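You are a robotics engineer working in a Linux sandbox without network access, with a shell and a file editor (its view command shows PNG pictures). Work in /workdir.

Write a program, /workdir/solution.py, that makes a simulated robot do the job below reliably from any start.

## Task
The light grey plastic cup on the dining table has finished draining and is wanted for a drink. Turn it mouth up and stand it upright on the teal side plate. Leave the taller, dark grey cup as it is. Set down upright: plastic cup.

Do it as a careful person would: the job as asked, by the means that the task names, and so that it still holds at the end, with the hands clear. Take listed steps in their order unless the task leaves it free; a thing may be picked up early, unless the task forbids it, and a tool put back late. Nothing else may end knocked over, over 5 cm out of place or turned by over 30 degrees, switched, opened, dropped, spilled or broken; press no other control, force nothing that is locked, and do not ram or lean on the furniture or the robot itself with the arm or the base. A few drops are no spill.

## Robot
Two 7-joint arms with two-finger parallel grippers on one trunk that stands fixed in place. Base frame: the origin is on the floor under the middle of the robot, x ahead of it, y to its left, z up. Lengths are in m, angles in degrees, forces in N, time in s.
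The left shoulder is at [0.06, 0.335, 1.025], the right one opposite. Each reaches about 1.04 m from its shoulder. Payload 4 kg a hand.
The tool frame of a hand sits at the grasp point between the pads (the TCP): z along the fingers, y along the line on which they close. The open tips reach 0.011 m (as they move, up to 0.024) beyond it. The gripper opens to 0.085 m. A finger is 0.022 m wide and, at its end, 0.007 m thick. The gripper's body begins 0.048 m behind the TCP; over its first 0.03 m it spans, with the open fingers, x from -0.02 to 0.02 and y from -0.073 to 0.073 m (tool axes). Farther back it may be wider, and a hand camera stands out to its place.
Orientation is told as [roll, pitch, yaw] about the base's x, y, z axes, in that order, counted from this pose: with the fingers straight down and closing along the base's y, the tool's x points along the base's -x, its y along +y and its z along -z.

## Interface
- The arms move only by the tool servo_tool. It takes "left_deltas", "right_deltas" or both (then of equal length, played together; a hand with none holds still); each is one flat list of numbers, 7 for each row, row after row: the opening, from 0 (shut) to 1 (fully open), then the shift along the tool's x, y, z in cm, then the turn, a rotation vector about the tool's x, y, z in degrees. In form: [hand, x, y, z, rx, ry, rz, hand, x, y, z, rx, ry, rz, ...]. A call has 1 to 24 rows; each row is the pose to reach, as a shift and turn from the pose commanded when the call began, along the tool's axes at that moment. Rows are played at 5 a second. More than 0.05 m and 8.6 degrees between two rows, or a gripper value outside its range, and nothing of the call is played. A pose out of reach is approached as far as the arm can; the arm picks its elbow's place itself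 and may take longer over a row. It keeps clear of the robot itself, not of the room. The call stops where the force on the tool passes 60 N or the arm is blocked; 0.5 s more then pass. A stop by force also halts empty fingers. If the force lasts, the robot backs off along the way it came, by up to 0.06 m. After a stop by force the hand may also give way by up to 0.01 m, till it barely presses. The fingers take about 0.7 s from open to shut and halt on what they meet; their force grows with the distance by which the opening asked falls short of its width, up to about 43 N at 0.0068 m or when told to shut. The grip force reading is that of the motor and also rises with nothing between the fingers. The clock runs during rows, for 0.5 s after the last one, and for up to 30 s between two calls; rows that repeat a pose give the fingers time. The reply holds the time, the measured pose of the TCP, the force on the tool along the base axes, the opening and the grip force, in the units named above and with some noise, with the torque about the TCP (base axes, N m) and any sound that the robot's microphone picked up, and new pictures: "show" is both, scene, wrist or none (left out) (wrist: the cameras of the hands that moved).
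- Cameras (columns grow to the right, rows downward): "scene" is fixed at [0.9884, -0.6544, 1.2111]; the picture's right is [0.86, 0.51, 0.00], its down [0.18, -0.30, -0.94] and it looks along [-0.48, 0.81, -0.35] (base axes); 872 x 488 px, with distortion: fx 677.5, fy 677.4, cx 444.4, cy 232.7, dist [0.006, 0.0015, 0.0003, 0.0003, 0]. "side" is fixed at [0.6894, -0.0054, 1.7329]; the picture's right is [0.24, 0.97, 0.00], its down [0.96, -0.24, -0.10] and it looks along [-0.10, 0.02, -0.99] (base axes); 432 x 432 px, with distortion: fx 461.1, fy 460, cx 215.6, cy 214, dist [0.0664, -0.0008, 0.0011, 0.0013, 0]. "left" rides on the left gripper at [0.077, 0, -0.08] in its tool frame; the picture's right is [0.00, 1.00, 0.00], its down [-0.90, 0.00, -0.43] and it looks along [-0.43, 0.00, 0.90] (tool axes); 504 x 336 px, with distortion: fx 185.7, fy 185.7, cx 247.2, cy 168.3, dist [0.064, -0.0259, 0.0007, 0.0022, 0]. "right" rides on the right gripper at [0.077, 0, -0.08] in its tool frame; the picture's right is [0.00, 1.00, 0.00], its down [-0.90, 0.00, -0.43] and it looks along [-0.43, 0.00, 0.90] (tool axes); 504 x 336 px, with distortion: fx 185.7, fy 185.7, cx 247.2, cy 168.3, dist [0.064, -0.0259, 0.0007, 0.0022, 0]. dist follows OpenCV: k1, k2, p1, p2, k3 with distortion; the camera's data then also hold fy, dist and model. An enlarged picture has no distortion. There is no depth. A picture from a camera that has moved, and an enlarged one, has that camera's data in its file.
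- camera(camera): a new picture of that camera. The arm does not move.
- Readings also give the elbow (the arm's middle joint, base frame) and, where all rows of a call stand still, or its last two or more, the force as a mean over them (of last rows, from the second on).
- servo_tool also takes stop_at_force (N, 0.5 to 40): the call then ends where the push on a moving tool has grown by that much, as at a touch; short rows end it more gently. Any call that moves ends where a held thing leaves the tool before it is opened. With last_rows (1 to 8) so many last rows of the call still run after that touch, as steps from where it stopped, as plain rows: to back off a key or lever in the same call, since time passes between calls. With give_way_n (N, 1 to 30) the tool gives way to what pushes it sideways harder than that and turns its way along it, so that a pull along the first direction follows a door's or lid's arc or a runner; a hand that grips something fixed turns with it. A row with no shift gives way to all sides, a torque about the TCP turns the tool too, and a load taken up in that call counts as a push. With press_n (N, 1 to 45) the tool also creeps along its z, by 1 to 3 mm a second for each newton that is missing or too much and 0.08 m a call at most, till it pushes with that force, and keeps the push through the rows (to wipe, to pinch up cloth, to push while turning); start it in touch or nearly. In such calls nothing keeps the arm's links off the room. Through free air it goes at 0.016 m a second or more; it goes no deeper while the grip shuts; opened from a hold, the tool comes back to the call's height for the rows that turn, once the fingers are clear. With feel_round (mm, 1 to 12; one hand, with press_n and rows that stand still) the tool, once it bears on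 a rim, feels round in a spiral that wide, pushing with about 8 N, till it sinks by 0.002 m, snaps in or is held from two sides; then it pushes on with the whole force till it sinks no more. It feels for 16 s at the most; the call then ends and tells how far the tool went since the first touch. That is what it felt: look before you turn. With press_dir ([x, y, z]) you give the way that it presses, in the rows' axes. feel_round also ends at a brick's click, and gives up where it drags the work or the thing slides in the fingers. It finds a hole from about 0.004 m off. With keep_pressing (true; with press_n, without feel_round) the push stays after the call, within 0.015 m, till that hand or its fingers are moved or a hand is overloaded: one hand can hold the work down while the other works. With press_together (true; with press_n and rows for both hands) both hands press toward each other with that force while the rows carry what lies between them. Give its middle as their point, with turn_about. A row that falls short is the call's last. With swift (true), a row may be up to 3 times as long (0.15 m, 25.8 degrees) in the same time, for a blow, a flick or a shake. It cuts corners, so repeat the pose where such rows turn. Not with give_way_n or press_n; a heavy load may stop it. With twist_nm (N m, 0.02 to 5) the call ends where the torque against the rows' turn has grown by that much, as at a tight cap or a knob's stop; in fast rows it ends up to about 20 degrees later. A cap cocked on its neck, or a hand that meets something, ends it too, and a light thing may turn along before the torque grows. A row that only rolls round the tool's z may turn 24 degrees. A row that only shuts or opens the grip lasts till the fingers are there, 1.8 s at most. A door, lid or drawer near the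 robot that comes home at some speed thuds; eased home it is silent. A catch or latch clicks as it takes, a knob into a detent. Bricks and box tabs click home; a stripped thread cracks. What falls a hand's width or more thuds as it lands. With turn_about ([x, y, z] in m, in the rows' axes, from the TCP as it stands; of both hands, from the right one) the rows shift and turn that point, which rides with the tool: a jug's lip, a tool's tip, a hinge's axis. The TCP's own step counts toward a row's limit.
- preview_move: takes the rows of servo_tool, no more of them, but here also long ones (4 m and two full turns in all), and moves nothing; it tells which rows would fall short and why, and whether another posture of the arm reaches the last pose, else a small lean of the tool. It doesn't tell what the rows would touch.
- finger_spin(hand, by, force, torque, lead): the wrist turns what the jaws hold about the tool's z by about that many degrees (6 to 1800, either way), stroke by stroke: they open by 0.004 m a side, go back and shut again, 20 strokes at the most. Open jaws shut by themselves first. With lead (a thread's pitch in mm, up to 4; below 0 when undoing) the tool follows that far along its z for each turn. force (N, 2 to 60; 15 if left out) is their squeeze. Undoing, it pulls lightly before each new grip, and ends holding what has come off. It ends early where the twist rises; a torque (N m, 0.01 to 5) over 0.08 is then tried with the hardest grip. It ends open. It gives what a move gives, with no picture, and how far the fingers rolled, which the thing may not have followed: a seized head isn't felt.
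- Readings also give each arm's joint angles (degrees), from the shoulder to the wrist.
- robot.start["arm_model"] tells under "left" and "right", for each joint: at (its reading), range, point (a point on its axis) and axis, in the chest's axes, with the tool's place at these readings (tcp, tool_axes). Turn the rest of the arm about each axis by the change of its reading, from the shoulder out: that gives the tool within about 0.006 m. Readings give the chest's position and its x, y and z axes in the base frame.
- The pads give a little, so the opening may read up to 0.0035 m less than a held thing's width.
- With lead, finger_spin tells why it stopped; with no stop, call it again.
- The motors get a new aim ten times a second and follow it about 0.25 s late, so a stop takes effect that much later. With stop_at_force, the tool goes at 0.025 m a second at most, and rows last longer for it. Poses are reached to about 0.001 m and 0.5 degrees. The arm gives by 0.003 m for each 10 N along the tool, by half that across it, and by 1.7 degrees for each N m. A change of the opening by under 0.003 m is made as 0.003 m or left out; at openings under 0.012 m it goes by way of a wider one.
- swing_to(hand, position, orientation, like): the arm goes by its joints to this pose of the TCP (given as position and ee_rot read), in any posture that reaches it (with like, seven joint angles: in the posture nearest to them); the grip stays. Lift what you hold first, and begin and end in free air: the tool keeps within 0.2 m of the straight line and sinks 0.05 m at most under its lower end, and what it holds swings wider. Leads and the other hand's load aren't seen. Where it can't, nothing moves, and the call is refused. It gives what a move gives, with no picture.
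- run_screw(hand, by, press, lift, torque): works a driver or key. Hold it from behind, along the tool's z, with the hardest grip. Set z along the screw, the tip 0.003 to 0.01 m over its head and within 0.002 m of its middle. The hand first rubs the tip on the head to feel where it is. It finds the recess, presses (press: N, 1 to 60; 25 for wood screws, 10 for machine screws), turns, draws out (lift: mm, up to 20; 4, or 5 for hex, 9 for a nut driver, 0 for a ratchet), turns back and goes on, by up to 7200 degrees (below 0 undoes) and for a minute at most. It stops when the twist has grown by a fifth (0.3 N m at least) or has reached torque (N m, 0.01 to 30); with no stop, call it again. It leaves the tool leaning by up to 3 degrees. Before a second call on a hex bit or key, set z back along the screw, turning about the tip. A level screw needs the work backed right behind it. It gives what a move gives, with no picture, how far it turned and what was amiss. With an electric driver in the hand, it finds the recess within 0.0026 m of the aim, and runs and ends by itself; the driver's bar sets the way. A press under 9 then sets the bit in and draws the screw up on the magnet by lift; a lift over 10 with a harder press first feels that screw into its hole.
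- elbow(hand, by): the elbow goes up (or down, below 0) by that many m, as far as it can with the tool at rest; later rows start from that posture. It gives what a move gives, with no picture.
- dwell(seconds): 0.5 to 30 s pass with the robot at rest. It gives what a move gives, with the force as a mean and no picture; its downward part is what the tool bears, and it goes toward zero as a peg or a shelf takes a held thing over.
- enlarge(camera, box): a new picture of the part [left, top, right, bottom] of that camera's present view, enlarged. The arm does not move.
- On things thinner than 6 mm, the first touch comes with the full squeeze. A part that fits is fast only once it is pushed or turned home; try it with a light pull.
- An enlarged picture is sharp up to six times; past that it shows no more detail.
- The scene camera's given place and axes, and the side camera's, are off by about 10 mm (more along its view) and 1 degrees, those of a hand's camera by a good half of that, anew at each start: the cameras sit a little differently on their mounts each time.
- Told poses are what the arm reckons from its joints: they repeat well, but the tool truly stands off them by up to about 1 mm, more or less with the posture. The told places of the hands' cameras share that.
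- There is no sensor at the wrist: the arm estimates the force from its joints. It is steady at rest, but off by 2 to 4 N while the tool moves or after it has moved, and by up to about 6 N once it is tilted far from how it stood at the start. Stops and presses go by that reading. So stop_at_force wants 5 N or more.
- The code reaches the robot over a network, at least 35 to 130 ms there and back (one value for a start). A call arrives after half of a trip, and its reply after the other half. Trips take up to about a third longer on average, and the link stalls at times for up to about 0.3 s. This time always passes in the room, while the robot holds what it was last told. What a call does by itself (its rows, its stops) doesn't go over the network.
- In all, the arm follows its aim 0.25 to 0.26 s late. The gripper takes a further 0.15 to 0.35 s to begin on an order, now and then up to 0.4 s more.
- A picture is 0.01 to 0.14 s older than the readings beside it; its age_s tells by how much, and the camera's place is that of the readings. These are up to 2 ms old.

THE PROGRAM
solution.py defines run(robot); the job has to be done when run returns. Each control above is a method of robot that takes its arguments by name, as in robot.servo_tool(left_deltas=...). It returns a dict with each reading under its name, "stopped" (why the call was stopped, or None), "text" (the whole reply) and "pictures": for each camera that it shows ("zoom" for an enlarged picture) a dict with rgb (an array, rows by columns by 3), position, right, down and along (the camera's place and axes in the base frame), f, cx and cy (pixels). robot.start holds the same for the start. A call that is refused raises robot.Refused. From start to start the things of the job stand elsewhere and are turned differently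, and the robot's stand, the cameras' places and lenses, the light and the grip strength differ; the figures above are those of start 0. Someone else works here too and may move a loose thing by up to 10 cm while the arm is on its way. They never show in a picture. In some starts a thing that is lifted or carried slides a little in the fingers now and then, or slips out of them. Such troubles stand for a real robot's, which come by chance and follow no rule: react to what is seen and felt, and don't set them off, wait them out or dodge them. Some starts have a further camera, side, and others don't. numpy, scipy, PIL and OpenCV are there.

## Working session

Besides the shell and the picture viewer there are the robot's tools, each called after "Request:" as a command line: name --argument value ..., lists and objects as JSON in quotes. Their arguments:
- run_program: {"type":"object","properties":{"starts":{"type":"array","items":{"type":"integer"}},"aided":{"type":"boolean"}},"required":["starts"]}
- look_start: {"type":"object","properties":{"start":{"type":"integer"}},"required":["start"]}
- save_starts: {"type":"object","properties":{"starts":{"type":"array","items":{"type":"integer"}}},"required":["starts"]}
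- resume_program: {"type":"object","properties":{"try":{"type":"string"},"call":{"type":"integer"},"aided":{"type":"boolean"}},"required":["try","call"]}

Start 0 reads:
clock: 0.0
left_position: [0.4207, 0.1861, 1.1057]
left_ee_rot: [0.0, 0.0, 0.0]
left_ft_force: [0.0, 0.0, 0.0]
left_torque: [0.0, 0.0, 0.0]
left_gripper_width: 0.0853
left_finger_force: 0.0
left_joint angles: [-5.0, 12.9, -34.2, 83.2, 7.2, 86.1, 151.0]
left_elbow: [0.1492, 0.3439, 1.436]
right_position: [0.4718, -0.271, 1.0205]
right_ee_rot: [0.0, -0.2, -0.1]
right_ft_force: [0.0, 0.0, 0.0]
right_torque: [0.0, 0.0, 0.0]
right_gripper_width: 0.0853
right_finger_force: 0.0
right_joint angles: [-38.2, 37.9, -80.6, 90.7, 37.7, 83.6, 135.1]
right_elbow: [0.253, -0.4949, 1.3602]
chest position: [-0.0001, 0.0, 1.025]
chest axes: [[1.0, 0.0, 0.0], [0.0, 1.0, 0.0], [0.0, 0.0, 1.0]]
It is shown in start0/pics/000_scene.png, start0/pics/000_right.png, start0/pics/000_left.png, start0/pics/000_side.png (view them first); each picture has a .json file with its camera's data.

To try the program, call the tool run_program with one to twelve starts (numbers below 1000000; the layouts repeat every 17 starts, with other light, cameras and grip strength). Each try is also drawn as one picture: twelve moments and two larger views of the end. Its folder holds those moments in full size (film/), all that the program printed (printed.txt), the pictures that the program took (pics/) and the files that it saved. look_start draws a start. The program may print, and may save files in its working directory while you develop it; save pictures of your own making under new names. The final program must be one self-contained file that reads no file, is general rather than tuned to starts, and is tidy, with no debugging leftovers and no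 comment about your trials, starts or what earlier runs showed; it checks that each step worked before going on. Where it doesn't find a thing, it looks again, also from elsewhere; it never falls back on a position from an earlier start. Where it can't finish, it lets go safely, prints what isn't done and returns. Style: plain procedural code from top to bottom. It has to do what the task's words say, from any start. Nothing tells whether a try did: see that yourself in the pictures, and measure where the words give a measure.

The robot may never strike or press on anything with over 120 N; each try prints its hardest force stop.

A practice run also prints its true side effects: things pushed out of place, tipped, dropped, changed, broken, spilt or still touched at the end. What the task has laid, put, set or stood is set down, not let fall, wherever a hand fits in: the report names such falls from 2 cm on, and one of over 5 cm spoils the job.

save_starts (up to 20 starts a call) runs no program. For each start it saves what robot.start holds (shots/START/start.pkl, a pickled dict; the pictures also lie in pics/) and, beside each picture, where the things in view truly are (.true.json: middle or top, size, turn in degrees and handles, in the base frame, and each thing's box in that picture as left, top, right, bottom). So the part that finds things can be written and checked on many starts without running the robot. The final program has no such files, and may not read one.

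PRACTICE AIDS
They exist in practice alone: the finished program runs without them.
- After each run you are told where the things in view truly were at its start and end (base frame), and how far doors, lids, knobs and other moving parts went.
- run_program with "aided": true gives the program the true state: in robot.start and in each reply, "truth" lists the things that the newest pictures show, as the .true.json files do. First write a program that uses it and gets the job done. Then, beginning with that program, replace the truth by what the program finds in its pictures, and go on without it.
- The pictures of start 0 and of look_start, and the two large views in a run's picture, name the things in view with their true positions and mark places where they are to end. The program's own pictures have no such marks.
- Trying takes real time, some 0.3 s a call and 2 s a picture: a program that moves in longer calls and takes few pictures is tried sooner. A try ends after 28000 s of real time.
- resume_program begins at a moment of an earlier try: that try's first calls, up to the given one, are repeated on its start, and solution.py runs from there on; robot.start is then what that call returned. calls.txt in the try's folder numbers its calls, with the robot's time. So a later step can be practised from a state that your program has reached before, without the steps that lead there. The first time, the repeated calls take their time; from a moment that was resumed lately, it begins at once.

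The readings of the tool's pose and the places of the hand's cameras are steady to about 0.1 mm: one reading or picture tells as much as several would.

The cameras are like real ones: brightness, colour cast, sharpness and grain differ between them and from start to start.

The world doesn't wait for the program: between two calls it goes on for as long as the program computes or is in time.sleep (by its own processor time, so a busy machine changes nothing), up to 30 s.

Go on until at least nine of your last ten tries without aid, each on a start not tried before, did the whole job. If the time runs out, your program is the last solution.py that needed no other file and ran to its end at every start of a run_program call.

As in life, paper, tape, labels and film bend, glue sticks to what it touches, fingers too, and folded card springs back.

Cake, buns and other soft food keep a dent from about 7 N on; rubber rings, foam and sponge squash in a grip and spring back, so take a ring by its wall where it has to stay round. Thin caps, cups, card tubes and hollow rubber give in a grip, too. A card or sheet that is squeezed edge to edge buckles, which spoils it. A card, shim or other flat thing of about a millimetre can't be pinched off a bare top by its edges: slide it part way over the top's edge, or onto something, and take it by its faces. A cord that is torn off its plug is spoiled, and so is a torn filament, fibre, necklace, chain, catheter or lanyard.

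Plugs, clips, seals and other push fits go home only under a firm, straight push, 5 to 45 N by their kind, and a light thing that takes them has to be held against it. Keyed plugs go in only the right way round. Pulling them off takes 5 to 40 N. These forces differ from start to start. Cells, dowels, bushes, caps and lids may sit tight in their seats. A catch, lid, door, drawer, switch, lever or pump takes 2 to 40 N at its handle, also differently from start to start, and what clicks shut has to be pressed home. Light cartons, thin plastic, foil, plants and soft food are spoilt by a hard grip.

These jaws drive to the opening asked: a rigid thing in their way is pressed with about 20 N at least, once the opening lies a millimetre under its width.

```bash
cd /workdir; ls -laR . | head -50; cat start0/pics/*.json; nproc; python3 -c "import cv2,scipy,numpy;print(cv2.__version__,scipy.__version__,numpy.__version__)"; pip list 2>/dev/null
```

```text
.:
total 16
drwxr-xr-x  4 agent agent 4096 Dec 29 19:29 .
drwxr-xr-x 22 root  root  4096 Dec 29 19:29 ..
drwxr-xr-x  2 agent agent 4096 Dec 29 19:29 pics
drwxr-xr-x  3 agent agent 4096 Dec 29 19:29 start0

./pics:
total 8
drwxr-xr-x 2 agent agent 4096 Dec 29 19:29 .
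drwxr-xr-x 4 agent agent 4096 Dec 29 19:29 ..

./start0:
total 12
drwxr-xr-x 3 agent agent 4096 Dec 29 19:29 .
drwxr-xr-x 4 agent agent 4096 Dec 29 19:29 ..
drwxr-xr-x 2 agent agent 4096 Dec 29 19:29 pics

./start0/pics:
total 1284
drwxr-xr-x 2 agent agent   4096 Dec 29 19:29 .
drwxr-xr-x 3 agent agent   4096 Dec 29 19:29 ..
-rw-r--r-- 1 agent agent    273 Jan  1  1970 000_left.json
-rw-r--r-- 1 agent agent 232946 Jan  1  1970 000_left.png
-rw-r--r-- 1 agent agent    272 Jan  1  1970 000_right.json
-rw-r--r-- 1 agent agent 262044 Jan  1  1970 000_right.png
-rw-r--r-- 1 agent agent    272 Jan  1  1970 000_scene.json
-rw-r--r-- 1 agent agent 517811 Jan  1  1970 000_scene.png
-rw-r--r-- 1 agent agent    272 Jan  1  1970 000_side.json
-rw-r--r-- 1 agent agent 273634 Jan  1  1970 000_side.png
{"position": [0.343, 0.1864, 1.1857], "right": [-0.0008, 1.0, -0.0018], "down": [0.9024, 0.0014, 0.4307], "along": [0.4307, -0.0013, -0.9024], "f": 185.7, "cx": 247.2, "cy": 168.3, "fy": 185.7, "dist": [0.064, -0.0259, 0.0007, 0.0022, 0], "model": "radial", "age_s": 0.016}{"position": [0.3941, -0.2719, 1.1001], "right": [0.001, 1.0, -0.0011], "down": [0.901, -0.0004, 0.4337], "along": [0.4337, -0.0014, -0.901], "f": 185.7, "cx": 247.2, "cy": 168.3, "fy": 185.7, "dist": [0.064, -0.0259, 0.0007, 0.0022, 0], "model": "radial", "age_s": 0.046}{"position": [0.9884, -0.6544, 1.2111], "right": [0.8582, 0.5133, 0.0], "down": [0.1776, -0.297, -0.9382], "along": [-0.4816, 0.8052, -0.346], "f": 677.5, "cx": 444.4, "cy": 232.7, "fy": 677.4, "dist": [0.006, 0.0015, 0.0003, 0.0003, 0], "model": "radial", "age_s": 0.023}{"position": [0.6894, -0.0054, 1.7329], "right": [0.2431, 0.97, 0.0], "down": [0.9649, -0.2419, -0.102], "along": [-0.099, 0.0248, -0.9948], "f": 461.1, "cx": 215.6, "cy": 214.0, "fy":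 460.0, "dist": [0.0664, -0.0008, 0.0011, 0.0013, 0], "model": "radial", "age_s": 0.033}2
4.12.0 1.16.1 2.3.5
```

View /workdir/start0/pics/000_scene.png

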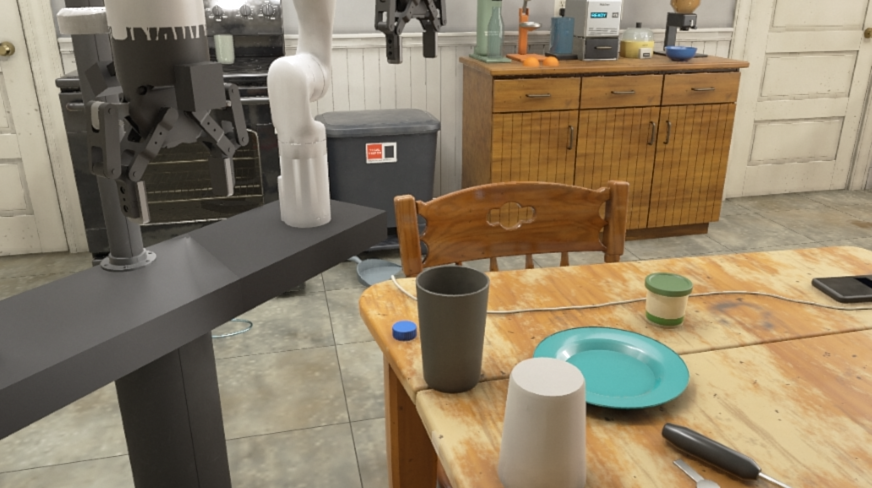

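View /workdir/start0/pics/000_right.png

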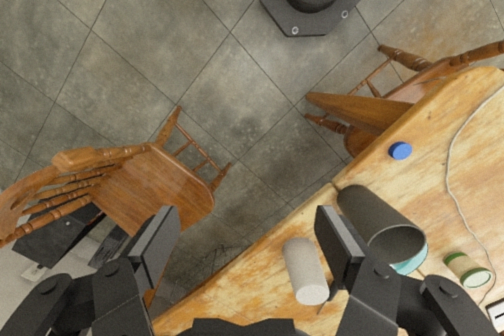

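View /workdir/start0/pics/000_left.png

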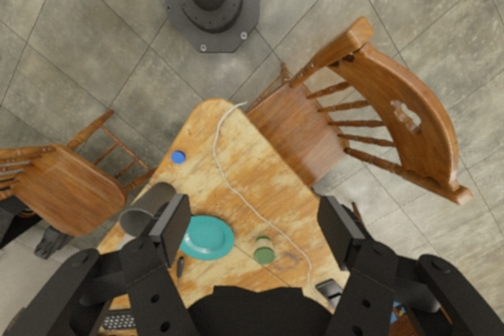

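View /workdir/start0/pics/000_side.png

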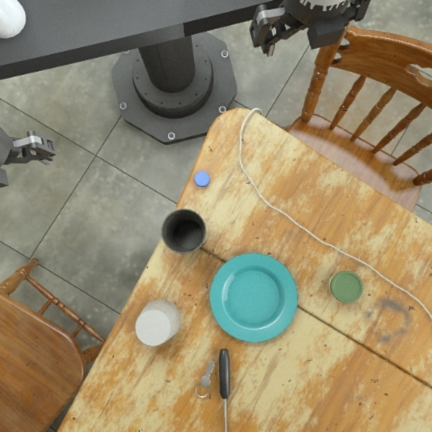

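Request:
save_starts --starts '[0,1,2,3,4,5,6,7,8,9,10,11,12,13,14,15,16]'

```text
shots/0: start.pkl, 
shots/1: start.pkl, 
shots/2: start.pkl, 
shots/3: start.pkl, 
shots/4: start.pkl, 
shots/5: start.pkl, 
shots/6: start.pkl, 
shots/7: start.pkl, 
shots/8: start.pkl, 
shots/9: start.pkl, 
shots/10: start.pkl, 
shots/11: start.pkl, 
shots/12: start.pkl, 
shots/13: start.pkl, 
shots/14: start.pkl, 
shots/15: start.pkl, 
shots/16: start.pkl, 
```

Request:
look_start --start 1

```text
clock: 0.0
left_position: [0.5047, 0.201, 1.0467]
left_ee_rot: [0.0, 0.0, 0.0]
left_ft_force: [0.0, 0.0, 0.0]
left_torque: [0.0, 0.0, 0.0]
left_gripper_width: 0.0851
left_finger_force: 0.1
left_joint angles: [-8.7, 26.4, -39.6, 78.4, 16.7, 81.1, 149.5]
left_elbow: [0.2399, 0.364, 1.403]
right_position: [0.4408, -0.131, 1.0694]
right_ee_rot: [0.0, 0.0, 0.0]
right_ft_force: [0.0, 0.0, 0.0]
right_torque: [0.0, 0.0, 0.0]
right_gripper_width: 0.0851
right_finger_force: 0.0
right_joint angles: [0.3, 20.9, -39.9, 81.5, 13.4, 82.4, 140.0]
right_elbow: [0.206, -0.336, 1.419]
chest position: [-0.0001, 0.0, 1.0248]
chest axes: [[1.0, 0.0, 0.0], [0.0, 1.0, 0.0], [0.0, 0.0, 1.0]]
pictures: runs/002_start1/pics/000_scene.png, runs/002_start1/pics/000_right.png, runs/002_start1/pics/000_left.png, runs/002_start1/pics/000_side.png
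```

```bash
cd /workdir; ls -R shots/0 shots/1 runs; cat shots/0/pics/000_scene.true.json; echo; python3 -c "
import pickle
s=pickle.load(open('shots/0/start.pkl','rb'))
for k,v in s.items():
    if k!='pictures': print(k,v)
for k,v in s['pictures'].items(): print(k,{a:b for a,b in v.items() if a!='rgb'})
"
```

```text
runs:
002_start1

runs/002_start1:
pics

runs/002_start1/pics:
000_left.json
000_left.png
000_right.json
000_right.png
000_scene.json
000_scene.png
000_side.json
000_side.png

shots/0:
pics
start.pkl

shots/0/pics:
000_left.json
000_left.png
000_right.json
000_right.png
000_scene.json
000_scene.png
000_side.json
000_side.png

shots/1:
pics
start.pkl

shots/1/pics:
000_left.json
000_left.png
000_right.json
000_right.png
000_scene.json
000_scene.png
000_side.json
000_side.png

stopped None
text clock: 0.0
left_position: [0.4207, 0.1861, 1.1057]
left_ee_rot: [0.0, 0.0, 0.0]
left_ft_force: [0.0, 0.0, 0.0]
left_torque: [0.0, 0.0, 0.0]
left_gripper_width: 0.0853
left_finger_force: 0.0
left_joint angles: [-5.0, 12.9, -34.2, 83.2, 7.2, 86.1, 151.0]
left_elbow: [0.1492, 0.3439, 1.436]
right_position: [0.4718, -0.271, 1.0205]
right_ee_rot: [0.0, -0.2, -0.1]
right_ft_force: [0.0, 0.0, 0.0]
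right_torque: [0.0, 0.0, 0.0]
right_gripper_width: 0.0853
right_finger_force: 0.0
right_joint angles: [-38.2, 37.9, -80.6, 90.7, 37.7, 83.6, 135.1]
right_elbow: [0.253, -0.4949, 1.3602]
chest position: [-0.0001, 0.0, 1.025]
chest axes: [[1.0, 0.0, 0.0], [0.0, 1.0, 0.0], [0.0, 0.0, 1.0]]
clock 0.0
left_position [0.4207, 0.1861, 1.1057]
left_ee_rot [0.0, 0.0, 0.0]
left_ft_force [0.0, 0.0, 0.0]
left_torque [0.0, 0.0, 0.0]
left_gripper_width 0.0853
left_finger_force 0.0
left_joint angles [-5.0, 12.9, -34.2, 83.2, 7.2, 86.1, 151.0]
left_elbow [0.1492, 0.3439, 1.436]
right_position [0.4718, -0.271, 1.0205]
right_ee_rot [0.0, -0.2, -0.1]
right_ft_force [0.0, 0.0, 0.0]
right_torque [0.0, 0.0, 0.0]
right_gripper_width 0.0853
right_finger_force 0.0
right_joint angles [-38.2, 37.9, -80.6, 90.7, 37.7, 83.6, 135.1]
right_elbow [0.253, -0.4949, 1.3602]
chest position [-0.0001, 0.0, 1.025]
chest axes [[1.0, 0.0, 0.0], [0.0, 1.0, 0.0], [0.0, 0.0, 1.0]]
arm_model {'left': {'at': [-4.97, 12.89, -34.19, 83.19, 7.21, 86.12, 150.96], 'range': [[-175.0, 175.0], [-126.0, 126.0], [-175.0, 175.0], [2.0, 145.0], [-175.0, 175.0], [-117.0, 117.0], [-175.0, 175.0]], 'point': [[0.06, 0.33, -0.1284], [0.0595, 0.3354, 0.0], [0.1057, 0.3458, 0.2051], [0.1495, 0.3443, 0.411], [0.3283, 0.2378, 0.3977], [0.4206, 0.1864, 0.3905], [0.4205, 0.1862, 0.2231]], 'axis': [[0.0, 0.0, -1.0], [-0.0866, 0.9962, 0.0], [0.2222, 0.0193, 0.9748], [0.474, 0.8716, -0.1253], [0.8724, -0.4842, -0.0676], [0.4853, 0.8744, -0.0001], [-0.0001, -0.0001, -1.0]], 'slides': [False, False, False, False, False, False, False], 'tcp': [0.4205, 0.1862, 0.081], 'tool_axes': [[-1.0, -0.0002, 0.0001], [-0.0002, 1.0, -0.0001], [-0.0001, -0.0001, -1.0]]}, 'right': {'at': [-38.2, 37.95, -80.62, 90.68, 37.71, 83.55, 135.12], 'range': [[-175.0, 175.0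], [-126.0, 126.0], [-175.0, 175.0], [2.0, 145.0], [-175.0, 175.0], [-117.0, 117.0], [-175.0, 175.0]], 'point': [[0.06, -0.33, -0.1284], [0.0567, -0.3342, 0.0], [0.1544, -0.4192, 0.1659], [0.2528, -0.4954, 0.3357], [0.3966, -0.3455, 0.3167], [0.4712, -0.2712, 0.3051], [0.4716, -0.271, 0.1376]], 'axis': [[0.0, 0.0, 1.0], [0.6184, 0.7858, 0.0], [-0.4832, 0.3803, -0.7886], [-0.5106, 0.6093, 0.6067], [-0.7054, -0.7003, 0.1096], [-0.7046, 0.7096, -0.0017], [-0.0031, -0.0008, 1.0]], 'slides': [False, False, False, False, False, False, False], 'tcp': [0.472, -0.2709, -0.0044], 'tool_axes': [[-1.0, 0.0014, -0.0031], [0.0014, 1.0, 0.0008], [0.0031, 0.0008, -1.0]]}}
scene {'position': array([ 0.9884, -0.6544,  1.2111]), 'right': array([0.8582, 0.5133, 0.    ]), 'down': array([ 0.1776, -0.297 , -0.9382]), 'along': array([-0.4816,  0.8052, -0.346 ]), 'f': 677.5, 'cx': 444.4, 'cy': 232.7, 'fy': 677.4, 'dist': array([0.006 , 0.0015, 0.0003, 0.0003, 0.    ]), 'model': 'radial', 'age_s': 0.023}
right {'position': array([ 0.3941, -0.2719,  1.1001]), 'right': array([ 0.001 ,  1.    , -0.0011]), 'down': array([ 9.010e-01, -4.000e-04,  4.337e-01]), 'along': array([ 0.4337, -0.0014, -0.901 ]), 'f': 185.7, 'cx': 247.2, 'cy': 168.3, 'fy': 185.7, 'dist': array([ 0.064 , -0.0259,  0.0007,  0.0022,  0.    ]), 'model': 'radial', 'age_s': 0.046}
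left {'position': array([0.343 , 0.1864, 1.1857]), 'right': array([-8.0e-04,  1.0e+00, -1.8e-03]), 'down': array([0.9024, 0.0014, 0.4307]), 'along': array([ 0.4307, -0.0013, -0.9024]), 'f': 185.7, 'cx': 247.2, 'cy': 168.3, 'fy': 185.7, 'dist': array([ 0.064 , -0.0259,  0.0007,  0.0022,  0.    ]), 'model': 'radial', 'age_s': 0.016}
side {'position': array([ 0.6894, -0.0054,  1.7329]), 'right': array([0.2431, 0.97  , 0.    ]), 'down': array([ 0.9649, -0.2419, -0.102 ]), 'along': array([-0.099 ,  0.0248, -0.9948]), 'f': 461.1, 'cx': 215.6, 'cy': 214.0, 'fy': 460.0, 'dist': array([ 0.0664, -0.0008,  0.0011,  0.0013,  0.    ]), 'model': 'radial', 'age_s': 0.033}cat: shots/0/pics/000_scene.true.json: No such file or directory
```

View /workdir/runs/002_start1/pics/000_scene.png

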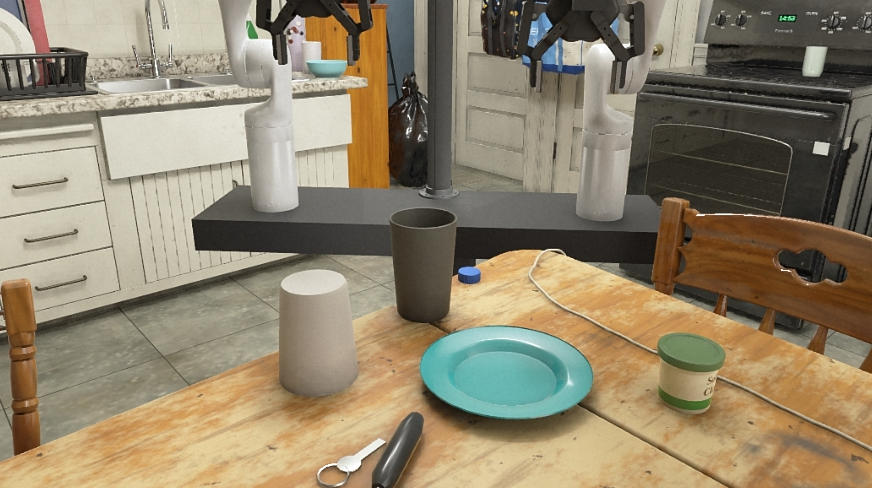

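```bash
cd /workdir; find . -name "*true*" | head; mkdir -p dev; cat > dev/mont.py <<'E'
import pickle,numpy as np,cv2,sys,glob,os
def mont(ims,cols,w,h,labels=None):
    rows=(len(ims)+cols-1)//cols
    M=np.zeros((rows*h,cols*w,3),np.uint8)
    for i,im in enumerate(ims):
        s=min(w/im.shape[1],h/im.shape[0])
        r=cv2.resize(im,None,fx=s,fy=s,interpolation=cv2.INTER_AREA if s<1 else cv2.INTER_CUBIC)[:h,:w].copy()
        if labels: cv2.putText(r,str(labels[i]),(4,18),0,0.6,(255,0,255),2)
        M[(i//cols)*h:(i//cols)*h+r.shape[0],(i%cols)*w:(i%cols)*w+r.shape[1]]=r
    return M
if __name__=='__main__':
    S={i:pickle.load(open(f'shots/{i}/start.pkl','rb')) for i in range(17)}
    for cam,cols,w,h in (('scene',3,620,348),('side',4,432,432),('left',4,460,307),('right',4,460,307)):
        k=[i for i in S if cam in S[i]['pictures']]
        cv2.imwrite(f'dev/m_{cam}.png',mont([S[i]['pictures'][cam]['rgb'] for i in k],cols,w,h,k)[...,::-1])
    for i,s in S.items():
        p=s['pictures']
        print(i,s['left_position'],s['right_position'],s['chest position'],list(p),p['scene']['position'],p['scene']['along'],p['scene']['rgb'].shape,p['scene']['f'],p['left']['rgb'].shape,p['left']['f'], p['side']['position'] if 'side' in p else None)
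E
python3 dev/mont.py
```

```text
0 [0.4207, 0.1861, 1.1057] [0.4718, -0.271, 1.0205] [-0.0001, 0.0, 1.025] ['scene', 'right', 'left', 'side'] [ 0.9884 -0.6544  1.2111] [-0.4816  0.8052 -0.346 ] (488, 872, 3) 677.5 (336, 504, 3) 185.7 [ 0.6894 -0.0054  1.7329]
1 [0.5047, 0.201, 1.0467] [0.4408, -0.131, 1.0694] [-0.0001, 0.0, 1.0248] ['scene', 'right', 'left', 'side'] [1.3144 0.0778 1.1326] [-0.9434 -0.0494 -0.3281] (488, 872, 3) 639.6 (336, 504, 3) 185.7 [ 0.6358 -0.2571  1.6188]
2 [0.5089, 0.1925, 1.0528] [0.4181, -0.1906, 1.0945] [-0.0, -0.0, 1.0246] ['scene', 'right', 'left', 'side'] [1.208  0.3041 1.2366] [-0.7788 -0.4227 -0.4635] (488, 872, 3) 586.0 (336, 504, 3) 185.7 [ 0.8374 -0.1191  1.6594]
3 [0.4067, 0.2136, 1.0877] [0.5006, -0.2122, 1.0557] [0.0002, 0.0, 1.0248] ['scene', 'right', 'left', 'side'] [0.7786 0.7718 1.2059] [-0.2053 -0.9099 -0.3604] (488, 872, 3) 677.5 (336, 504, 3) 185.7 [0.7968 0.2686 1.6744]
4 [0.4868, 0.2416, 0.9989] [0.4762, -0.2613, 1.0266] [0.0002, -0.0, 1.0247] ['scene', 'right', 'left', 'side'] [ 1.1512 -0.505   1.1108] [-0.7267  0.6415 -0.2458] (488, 872, 3) 677.5 (336, 504, 3) 185.7 [0.2739 0.006  1.6559]
5 [0.439, 0.1368, 1.0963] [0.4762, -0.2638, 0.9981] [-0.0, 0.0001, 1.0248] ['scene', 'right', 'left', 'side'] [1.3177 0.2623 1.1259] [-0.8668 -0.3778 -0.3255] (488, 872, 3) 623.5 (336, 504, 3) 185.7 [ 0.6843 -0.0919  1.7187]
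6 [0.4275, 0.1703, 1.0617] [0.5007, -0.2114, 1.0337] [-0.0002, 0.0002, 1.0248] ['scene', 'right', 'left', 'side'] [ 1.2057 -0.3461  1.1195] [-0.831   0.4839 -0.2745] (488, 872, 3) 677.5 (336, 504, 3) 185.7 [0.8866 0.0526 1.6274]
7 [0.5151, 0.1737, 1.0383] [0.4668, -0.2782, 1.0476] [-0.0001, 0.0001, 1.0247] ['scene', 'right', 'left', 'side'] [0.8652 0.6332 1.1064] [-0.3154 -0.9169 -0.2446] (488, 872, 3) 677.5 (336, 504, 3) 185.7 [ 0.7386 -0.1321  1.6901]
8 [0.4227, 0.1803, 1.0939] [0.5219, -0.15, 1.0005] [0.0, -0.0, 1.025] ['scene', 'right', 'left', 'side'] [ 1.1027 -0.4628  1.2355] [-0.6049  0.6874 -0.402 ] (488, 872, 3) 677.5 (336, 504, 3) 185.7 [0.99   0.2485 1.9755]
9 [0.4398, 0.1338, 1.0779] [0.4154, -0.1971, 1.0838] [-0.0002, -0.0001, 1.0247] ['scene', 'right', 'left', 'side'] [0.7917 0.7015 1.1553] [-0.2189 -0.9241 -0.3132] (488, 872, 3) 677.5 (336, 504, 3) 185.7 [ 0.8401 -0.0191  1.6737]
10 [0.4973, 0.219, 1.0006] [0.4296, -0.165, 1.0547] [-0.0001, -0.0, 1.0249] ['scene', 'right', 'left', 'side'] [ 0.8227 -0.683   1.2025] [-0.2653  0.9049 -0.3328] (488, 872, 3) 677.5 (336, 504, 3) 185.7 [0.7224 0.0901 1.7131]
11 [0.4837, 0.247, 1.0595] [0.4268, -0.1721, 1.0987] [0.0, 0.0, 1.0249] ['scene', 'right', 'left', 'side'] [1.2429 0.3911 1.1083] [-0.8348 -0.4661 -0.2931] (488, 872, 3) 631.0 (336, 504, 3) 185.7 [ 0.5873 -0.0864  1.7051]
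12 [0.4889, 0.2379, 1.0601] [0.4321, -0.1569, 1.0616] [0.0, 0.0002, 1.0247] ['scene', 'right', 'left', 'side'] [0.9527 0.6869 1.2094] [-0.4148 -0.8162 -0.4021] (488, 872, 3) 677.5 (336, 504, 3) 185.7 [ 0.74   -0.0249  1.7117]
13 [0.4926, 0.2299, 1.0288] [0.4858, -0.2444, 1.014] [0.0001, -0.0002, 1.0247] ['scene', 'right', 'left', 'side'] [1.191  0.4349 1.171 ] [-0.7558 -0.5255 -0.3906] (488, 872, 3) 646.7 (336, 504, 3) 185.7 [ 0.8198 -0.1104  1.6692]
14 [0.4292, 0.1666, 1.0881] [0.5081, -0.1935, 1.0483] [0.0, 0.0001, 1.0249] ['scene', 'right', 'left', 'side'] [0.8547 0.6884 1.1887] [-0.3237 -0.8741 -0.3623] (488, 872, 3) 677.5 (336, 504, 3) 185.7 [0.8361 0.1271 1.6511]
15 [0.5102, 0.1871, 1.0488] [0.4848, -0.2449, 1.0761] [0.0002, 0.0001, 1.0248] ['scene', 'right', 'left', 'side'] [ 0.9628 -0.6418  1.1793] [-0.4697  0.8259 -0.3119] (488, 872, 3) 677.5 (336, 504, 3) 185.7 [0.7029 0.0461 1.6956]
16 [0.4901, 0.2352, 1.0274] [0.4768, -0.2615, 1.0788] [-0.0, 0.0002, 1.0249] ['scene', 'right', 'left', 'side'] [1.4998 0.6074 1.2061] [-0.8047 -0.5207 -0.2852] (488, 872, 3) 677.5 (336, 504, 3) 185.7 [ 0.7616 -0.0516  1.6983]
```

View /workdir/dev/m_scene.png

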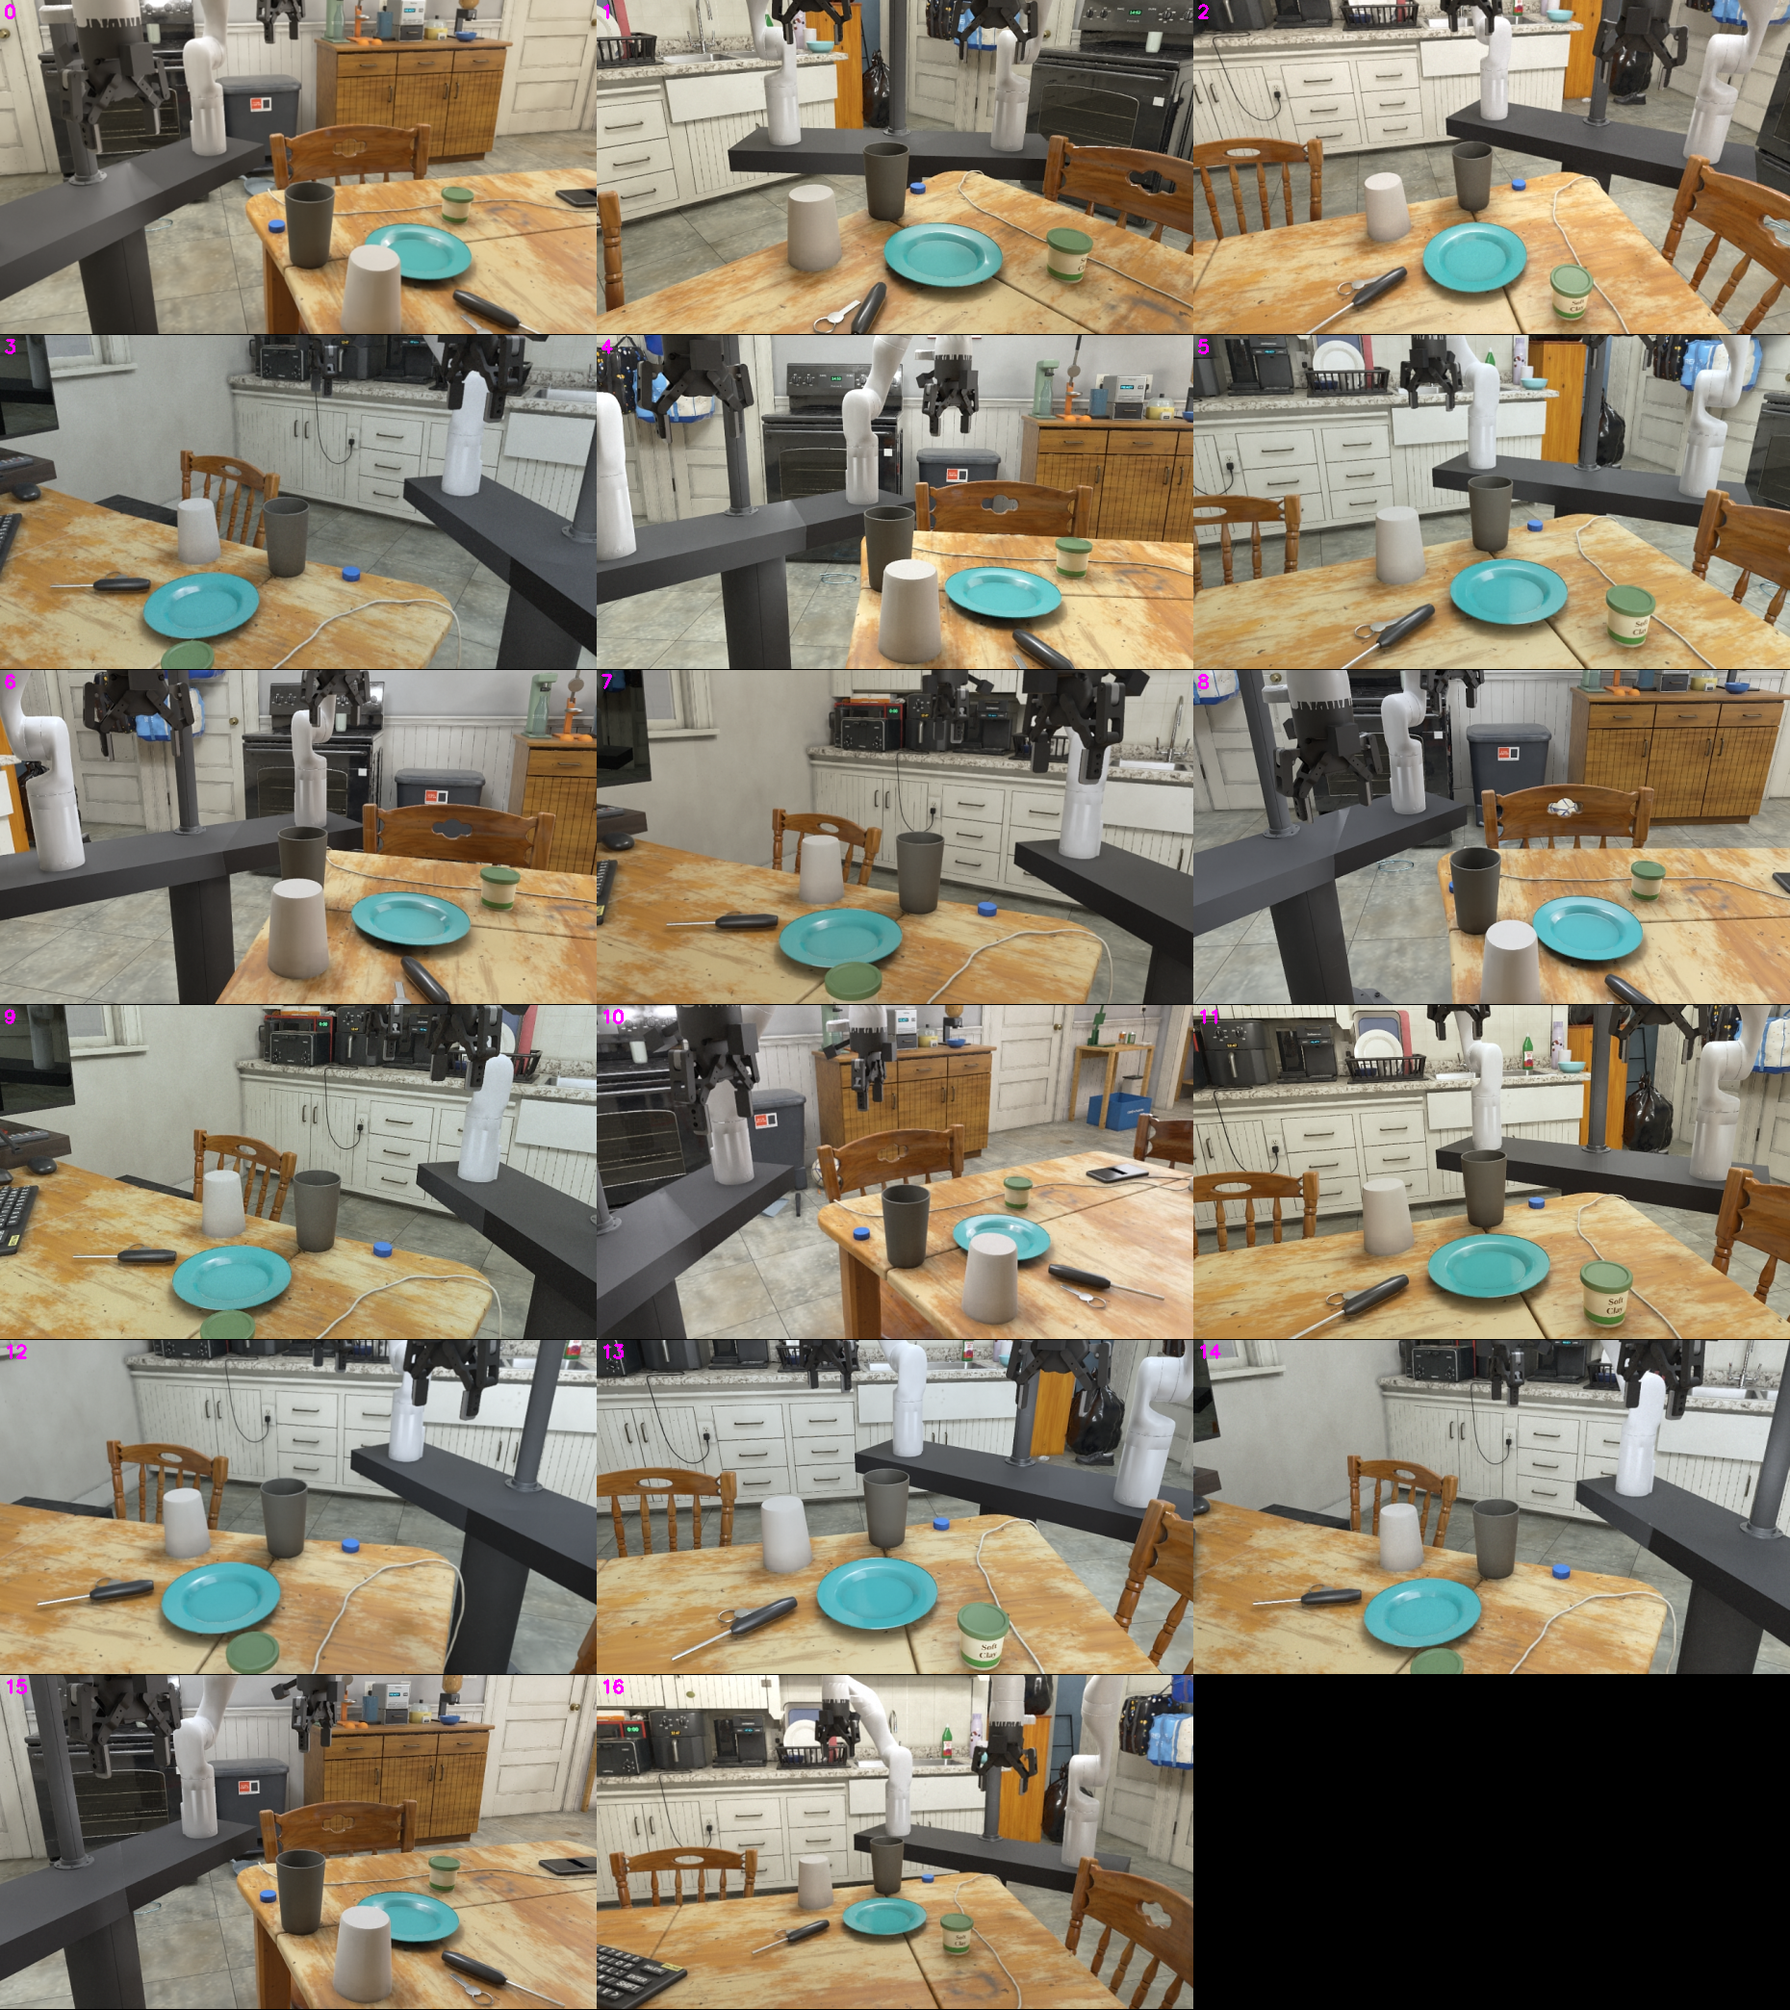

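View /workdir/dev/m_side.png

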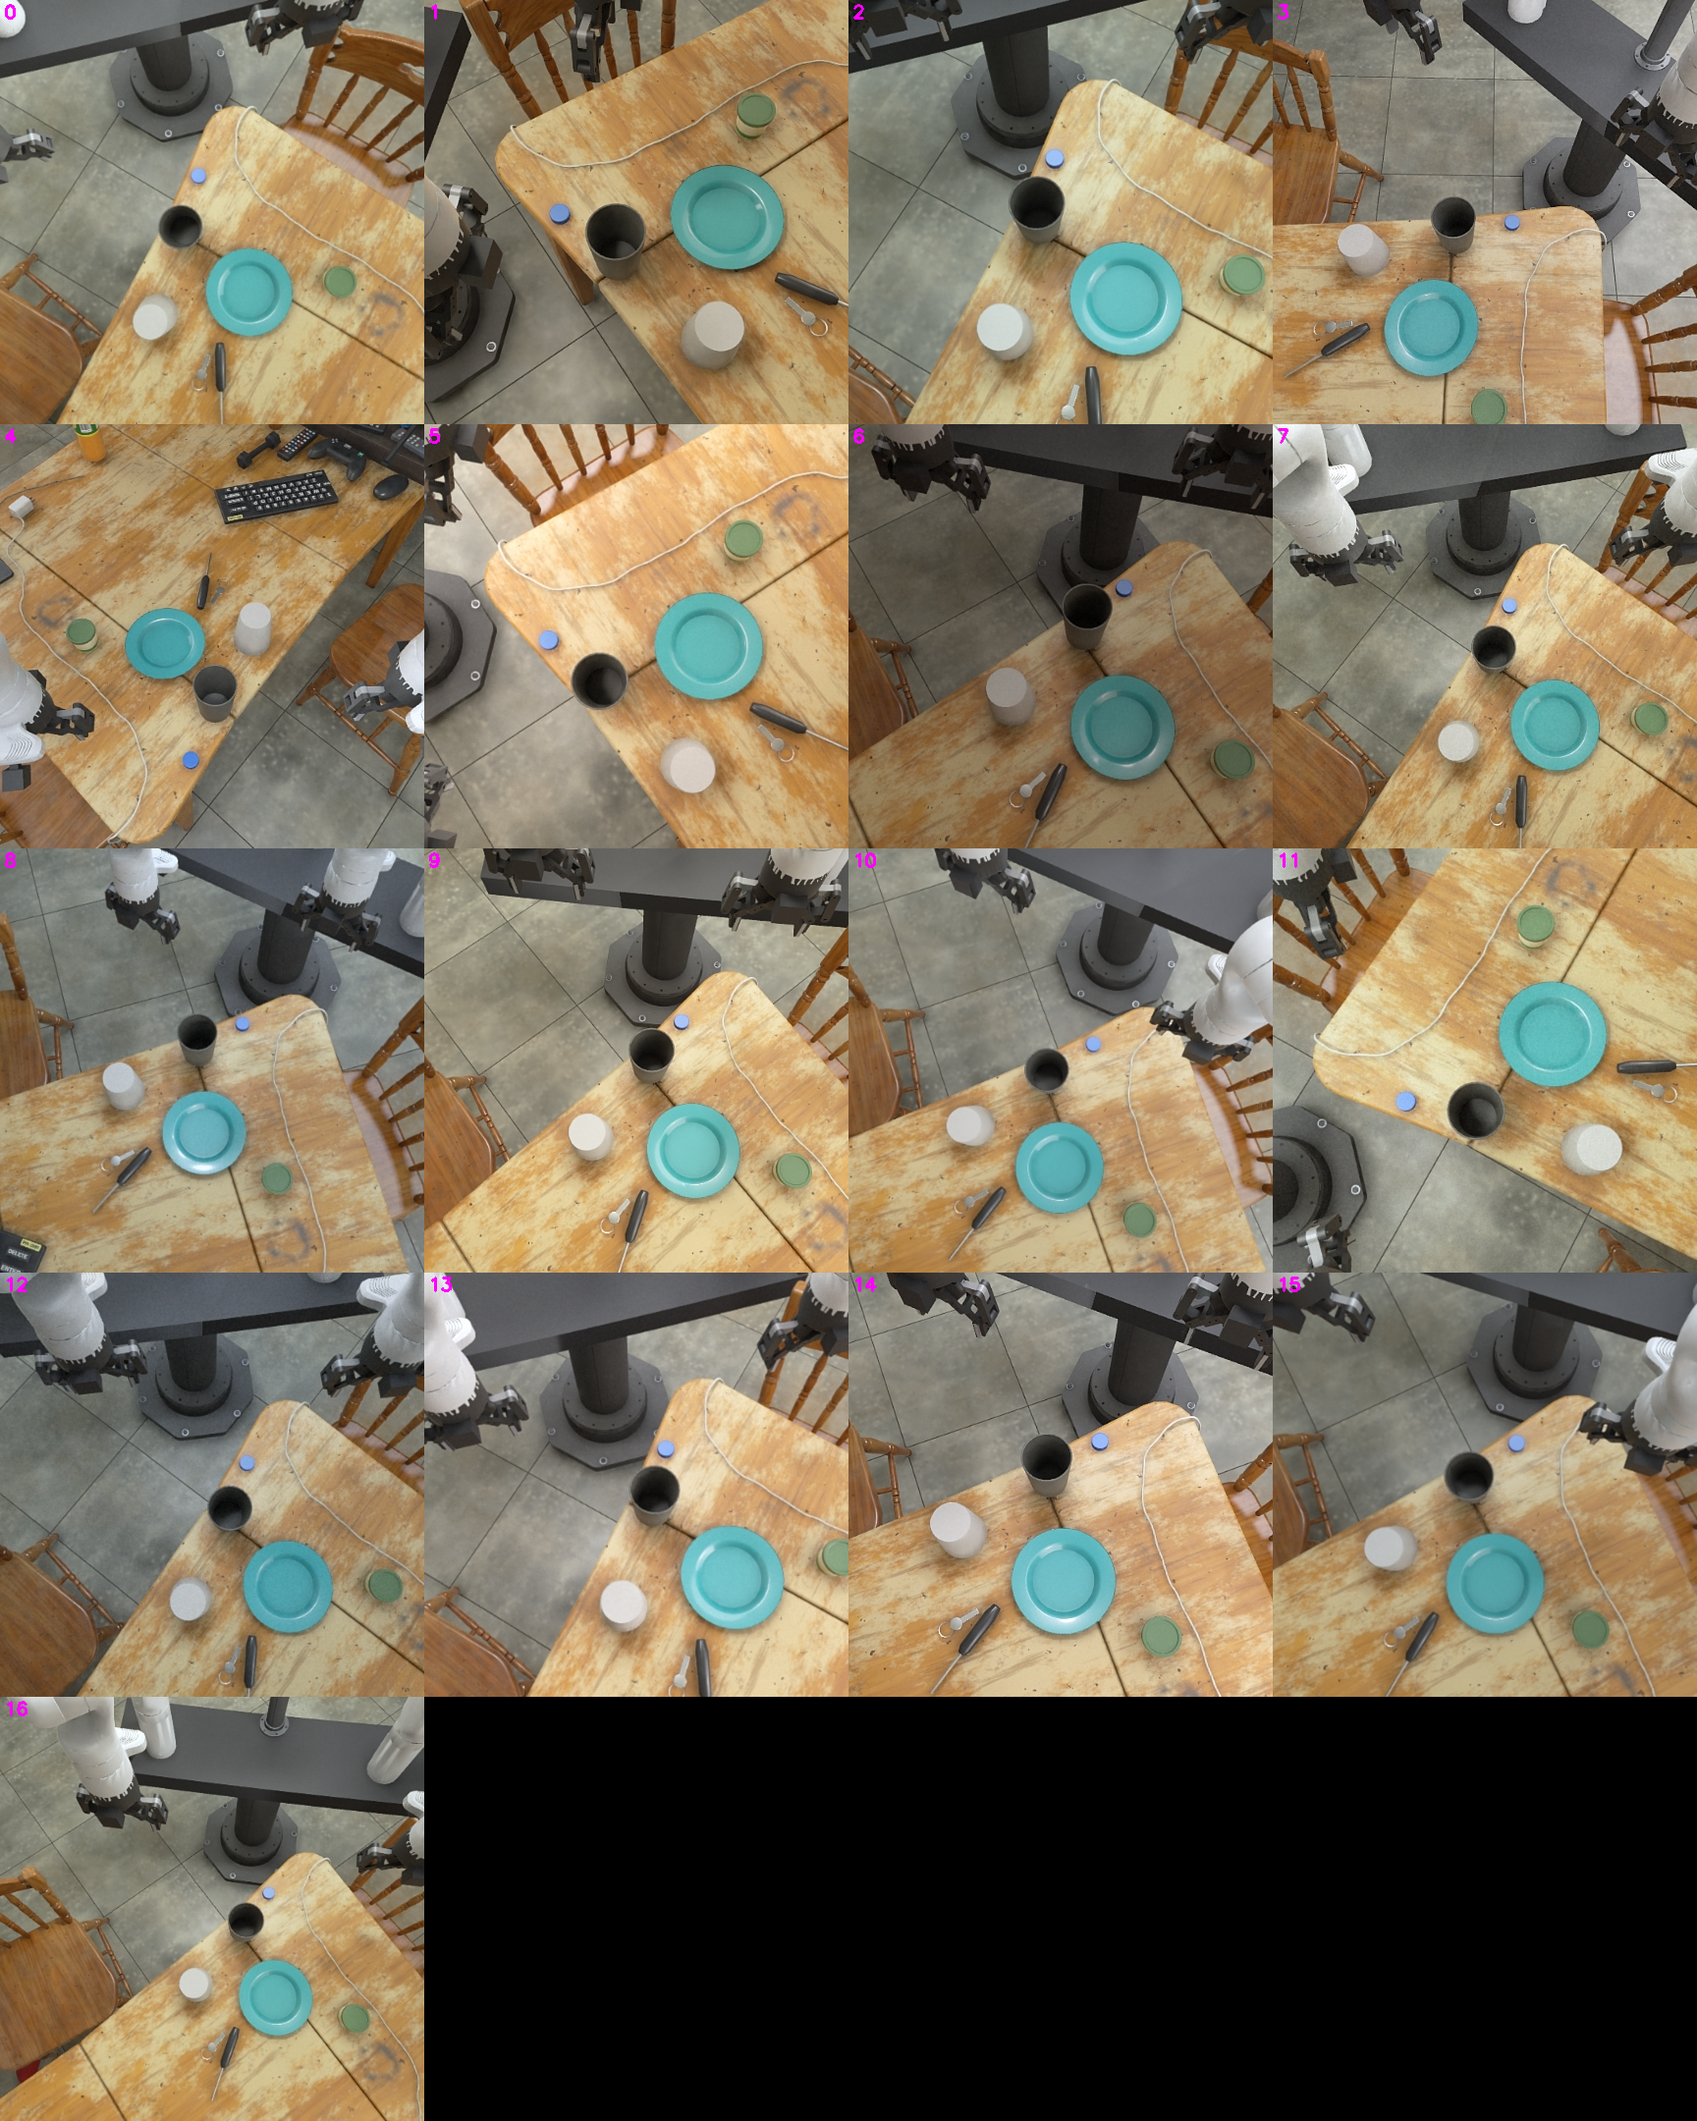

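```bash
cd /workdir; cat > solution.py <<'E'
def run(robot):
    print(list(robot.start))
    print(robot.start.get("truth"))
    r=robot.camera(camera="scene")
    print(list(r), r["text"], r.get("truth"))
    print([a for a in dir(robot) if not a.startswith("_")])
E
```

```text
(no output)
```

Request:
run_program --starts '[0]' --aided true

```text
start 0: the program ran to its end; ended at 0 s after 1 calls; force stops 0; side effects: none; picture: runs/003_start0/film.png
truly, at the start (base frame, m): 
truly, at the end (base frame, m): 
['stopped', 'text', 'clock', 'left_position', 'left_ee_rot', 'left_ft_force', 'left_torque', 'left_gripper_width', 'left_finger_force', 'left_joint angles', 'left_elbow', 'right_position', 'right_ee_rot', 'right_ft_force', 'right_torque', 'right_gripper_width', 'right_finger_force', 'right_joint angles', 'right_elbow', 'chest position', 'chest axes', 'truth', 'pictures', 'arm_model']
[]
['stopped', 'text', 'taken', 'truth', 'pictures'] taken []
['Refused', 'start']
```

View /workdir/runs/003_start0/film.png

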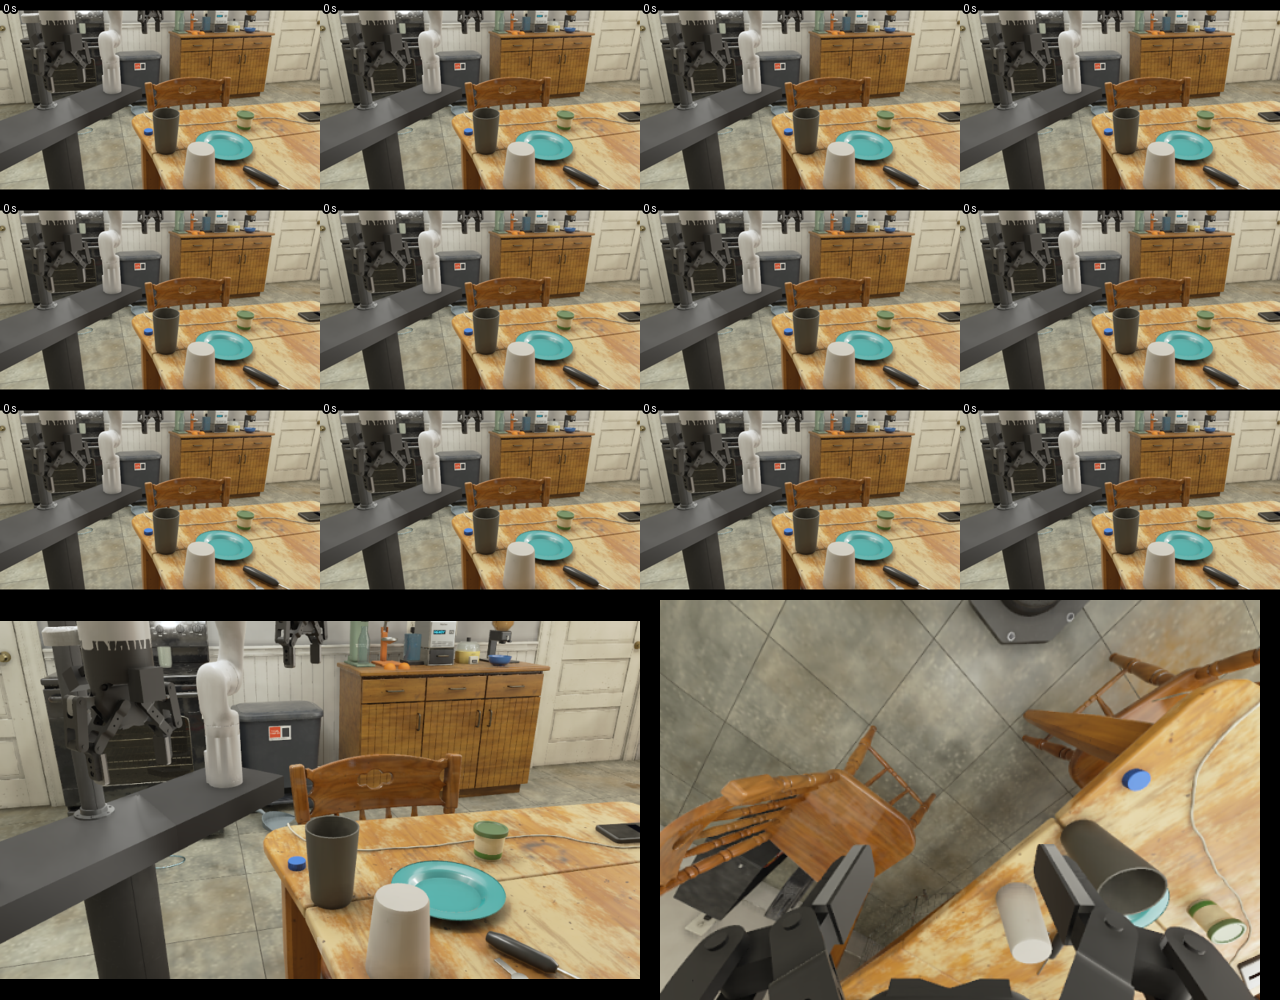

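```bash
cd /workdir; ls -R runs/003_start0; cat runs/003_start0/calls.txt
```

```text
runs/003_start0:
calls.txt
film
film.png
pics
printed.txt
solution.py

runs/003_start0/film:
00_0s.png
01_0s.png
02_0s.png
03_0s.png
04_0s.png
05_0s.png
06_0s.png
07_0s.png
08_0s.png
09_0s.png
10_0s.png
11_0s.png

runs/003_start0/pics:
000_left.json
000_left.png
000_right.json
000_right.png
000_scene.json
000_scene.png
000_side.json
000_side.png
001_scene.json
001_scene.png
1 0.1 s camera
```

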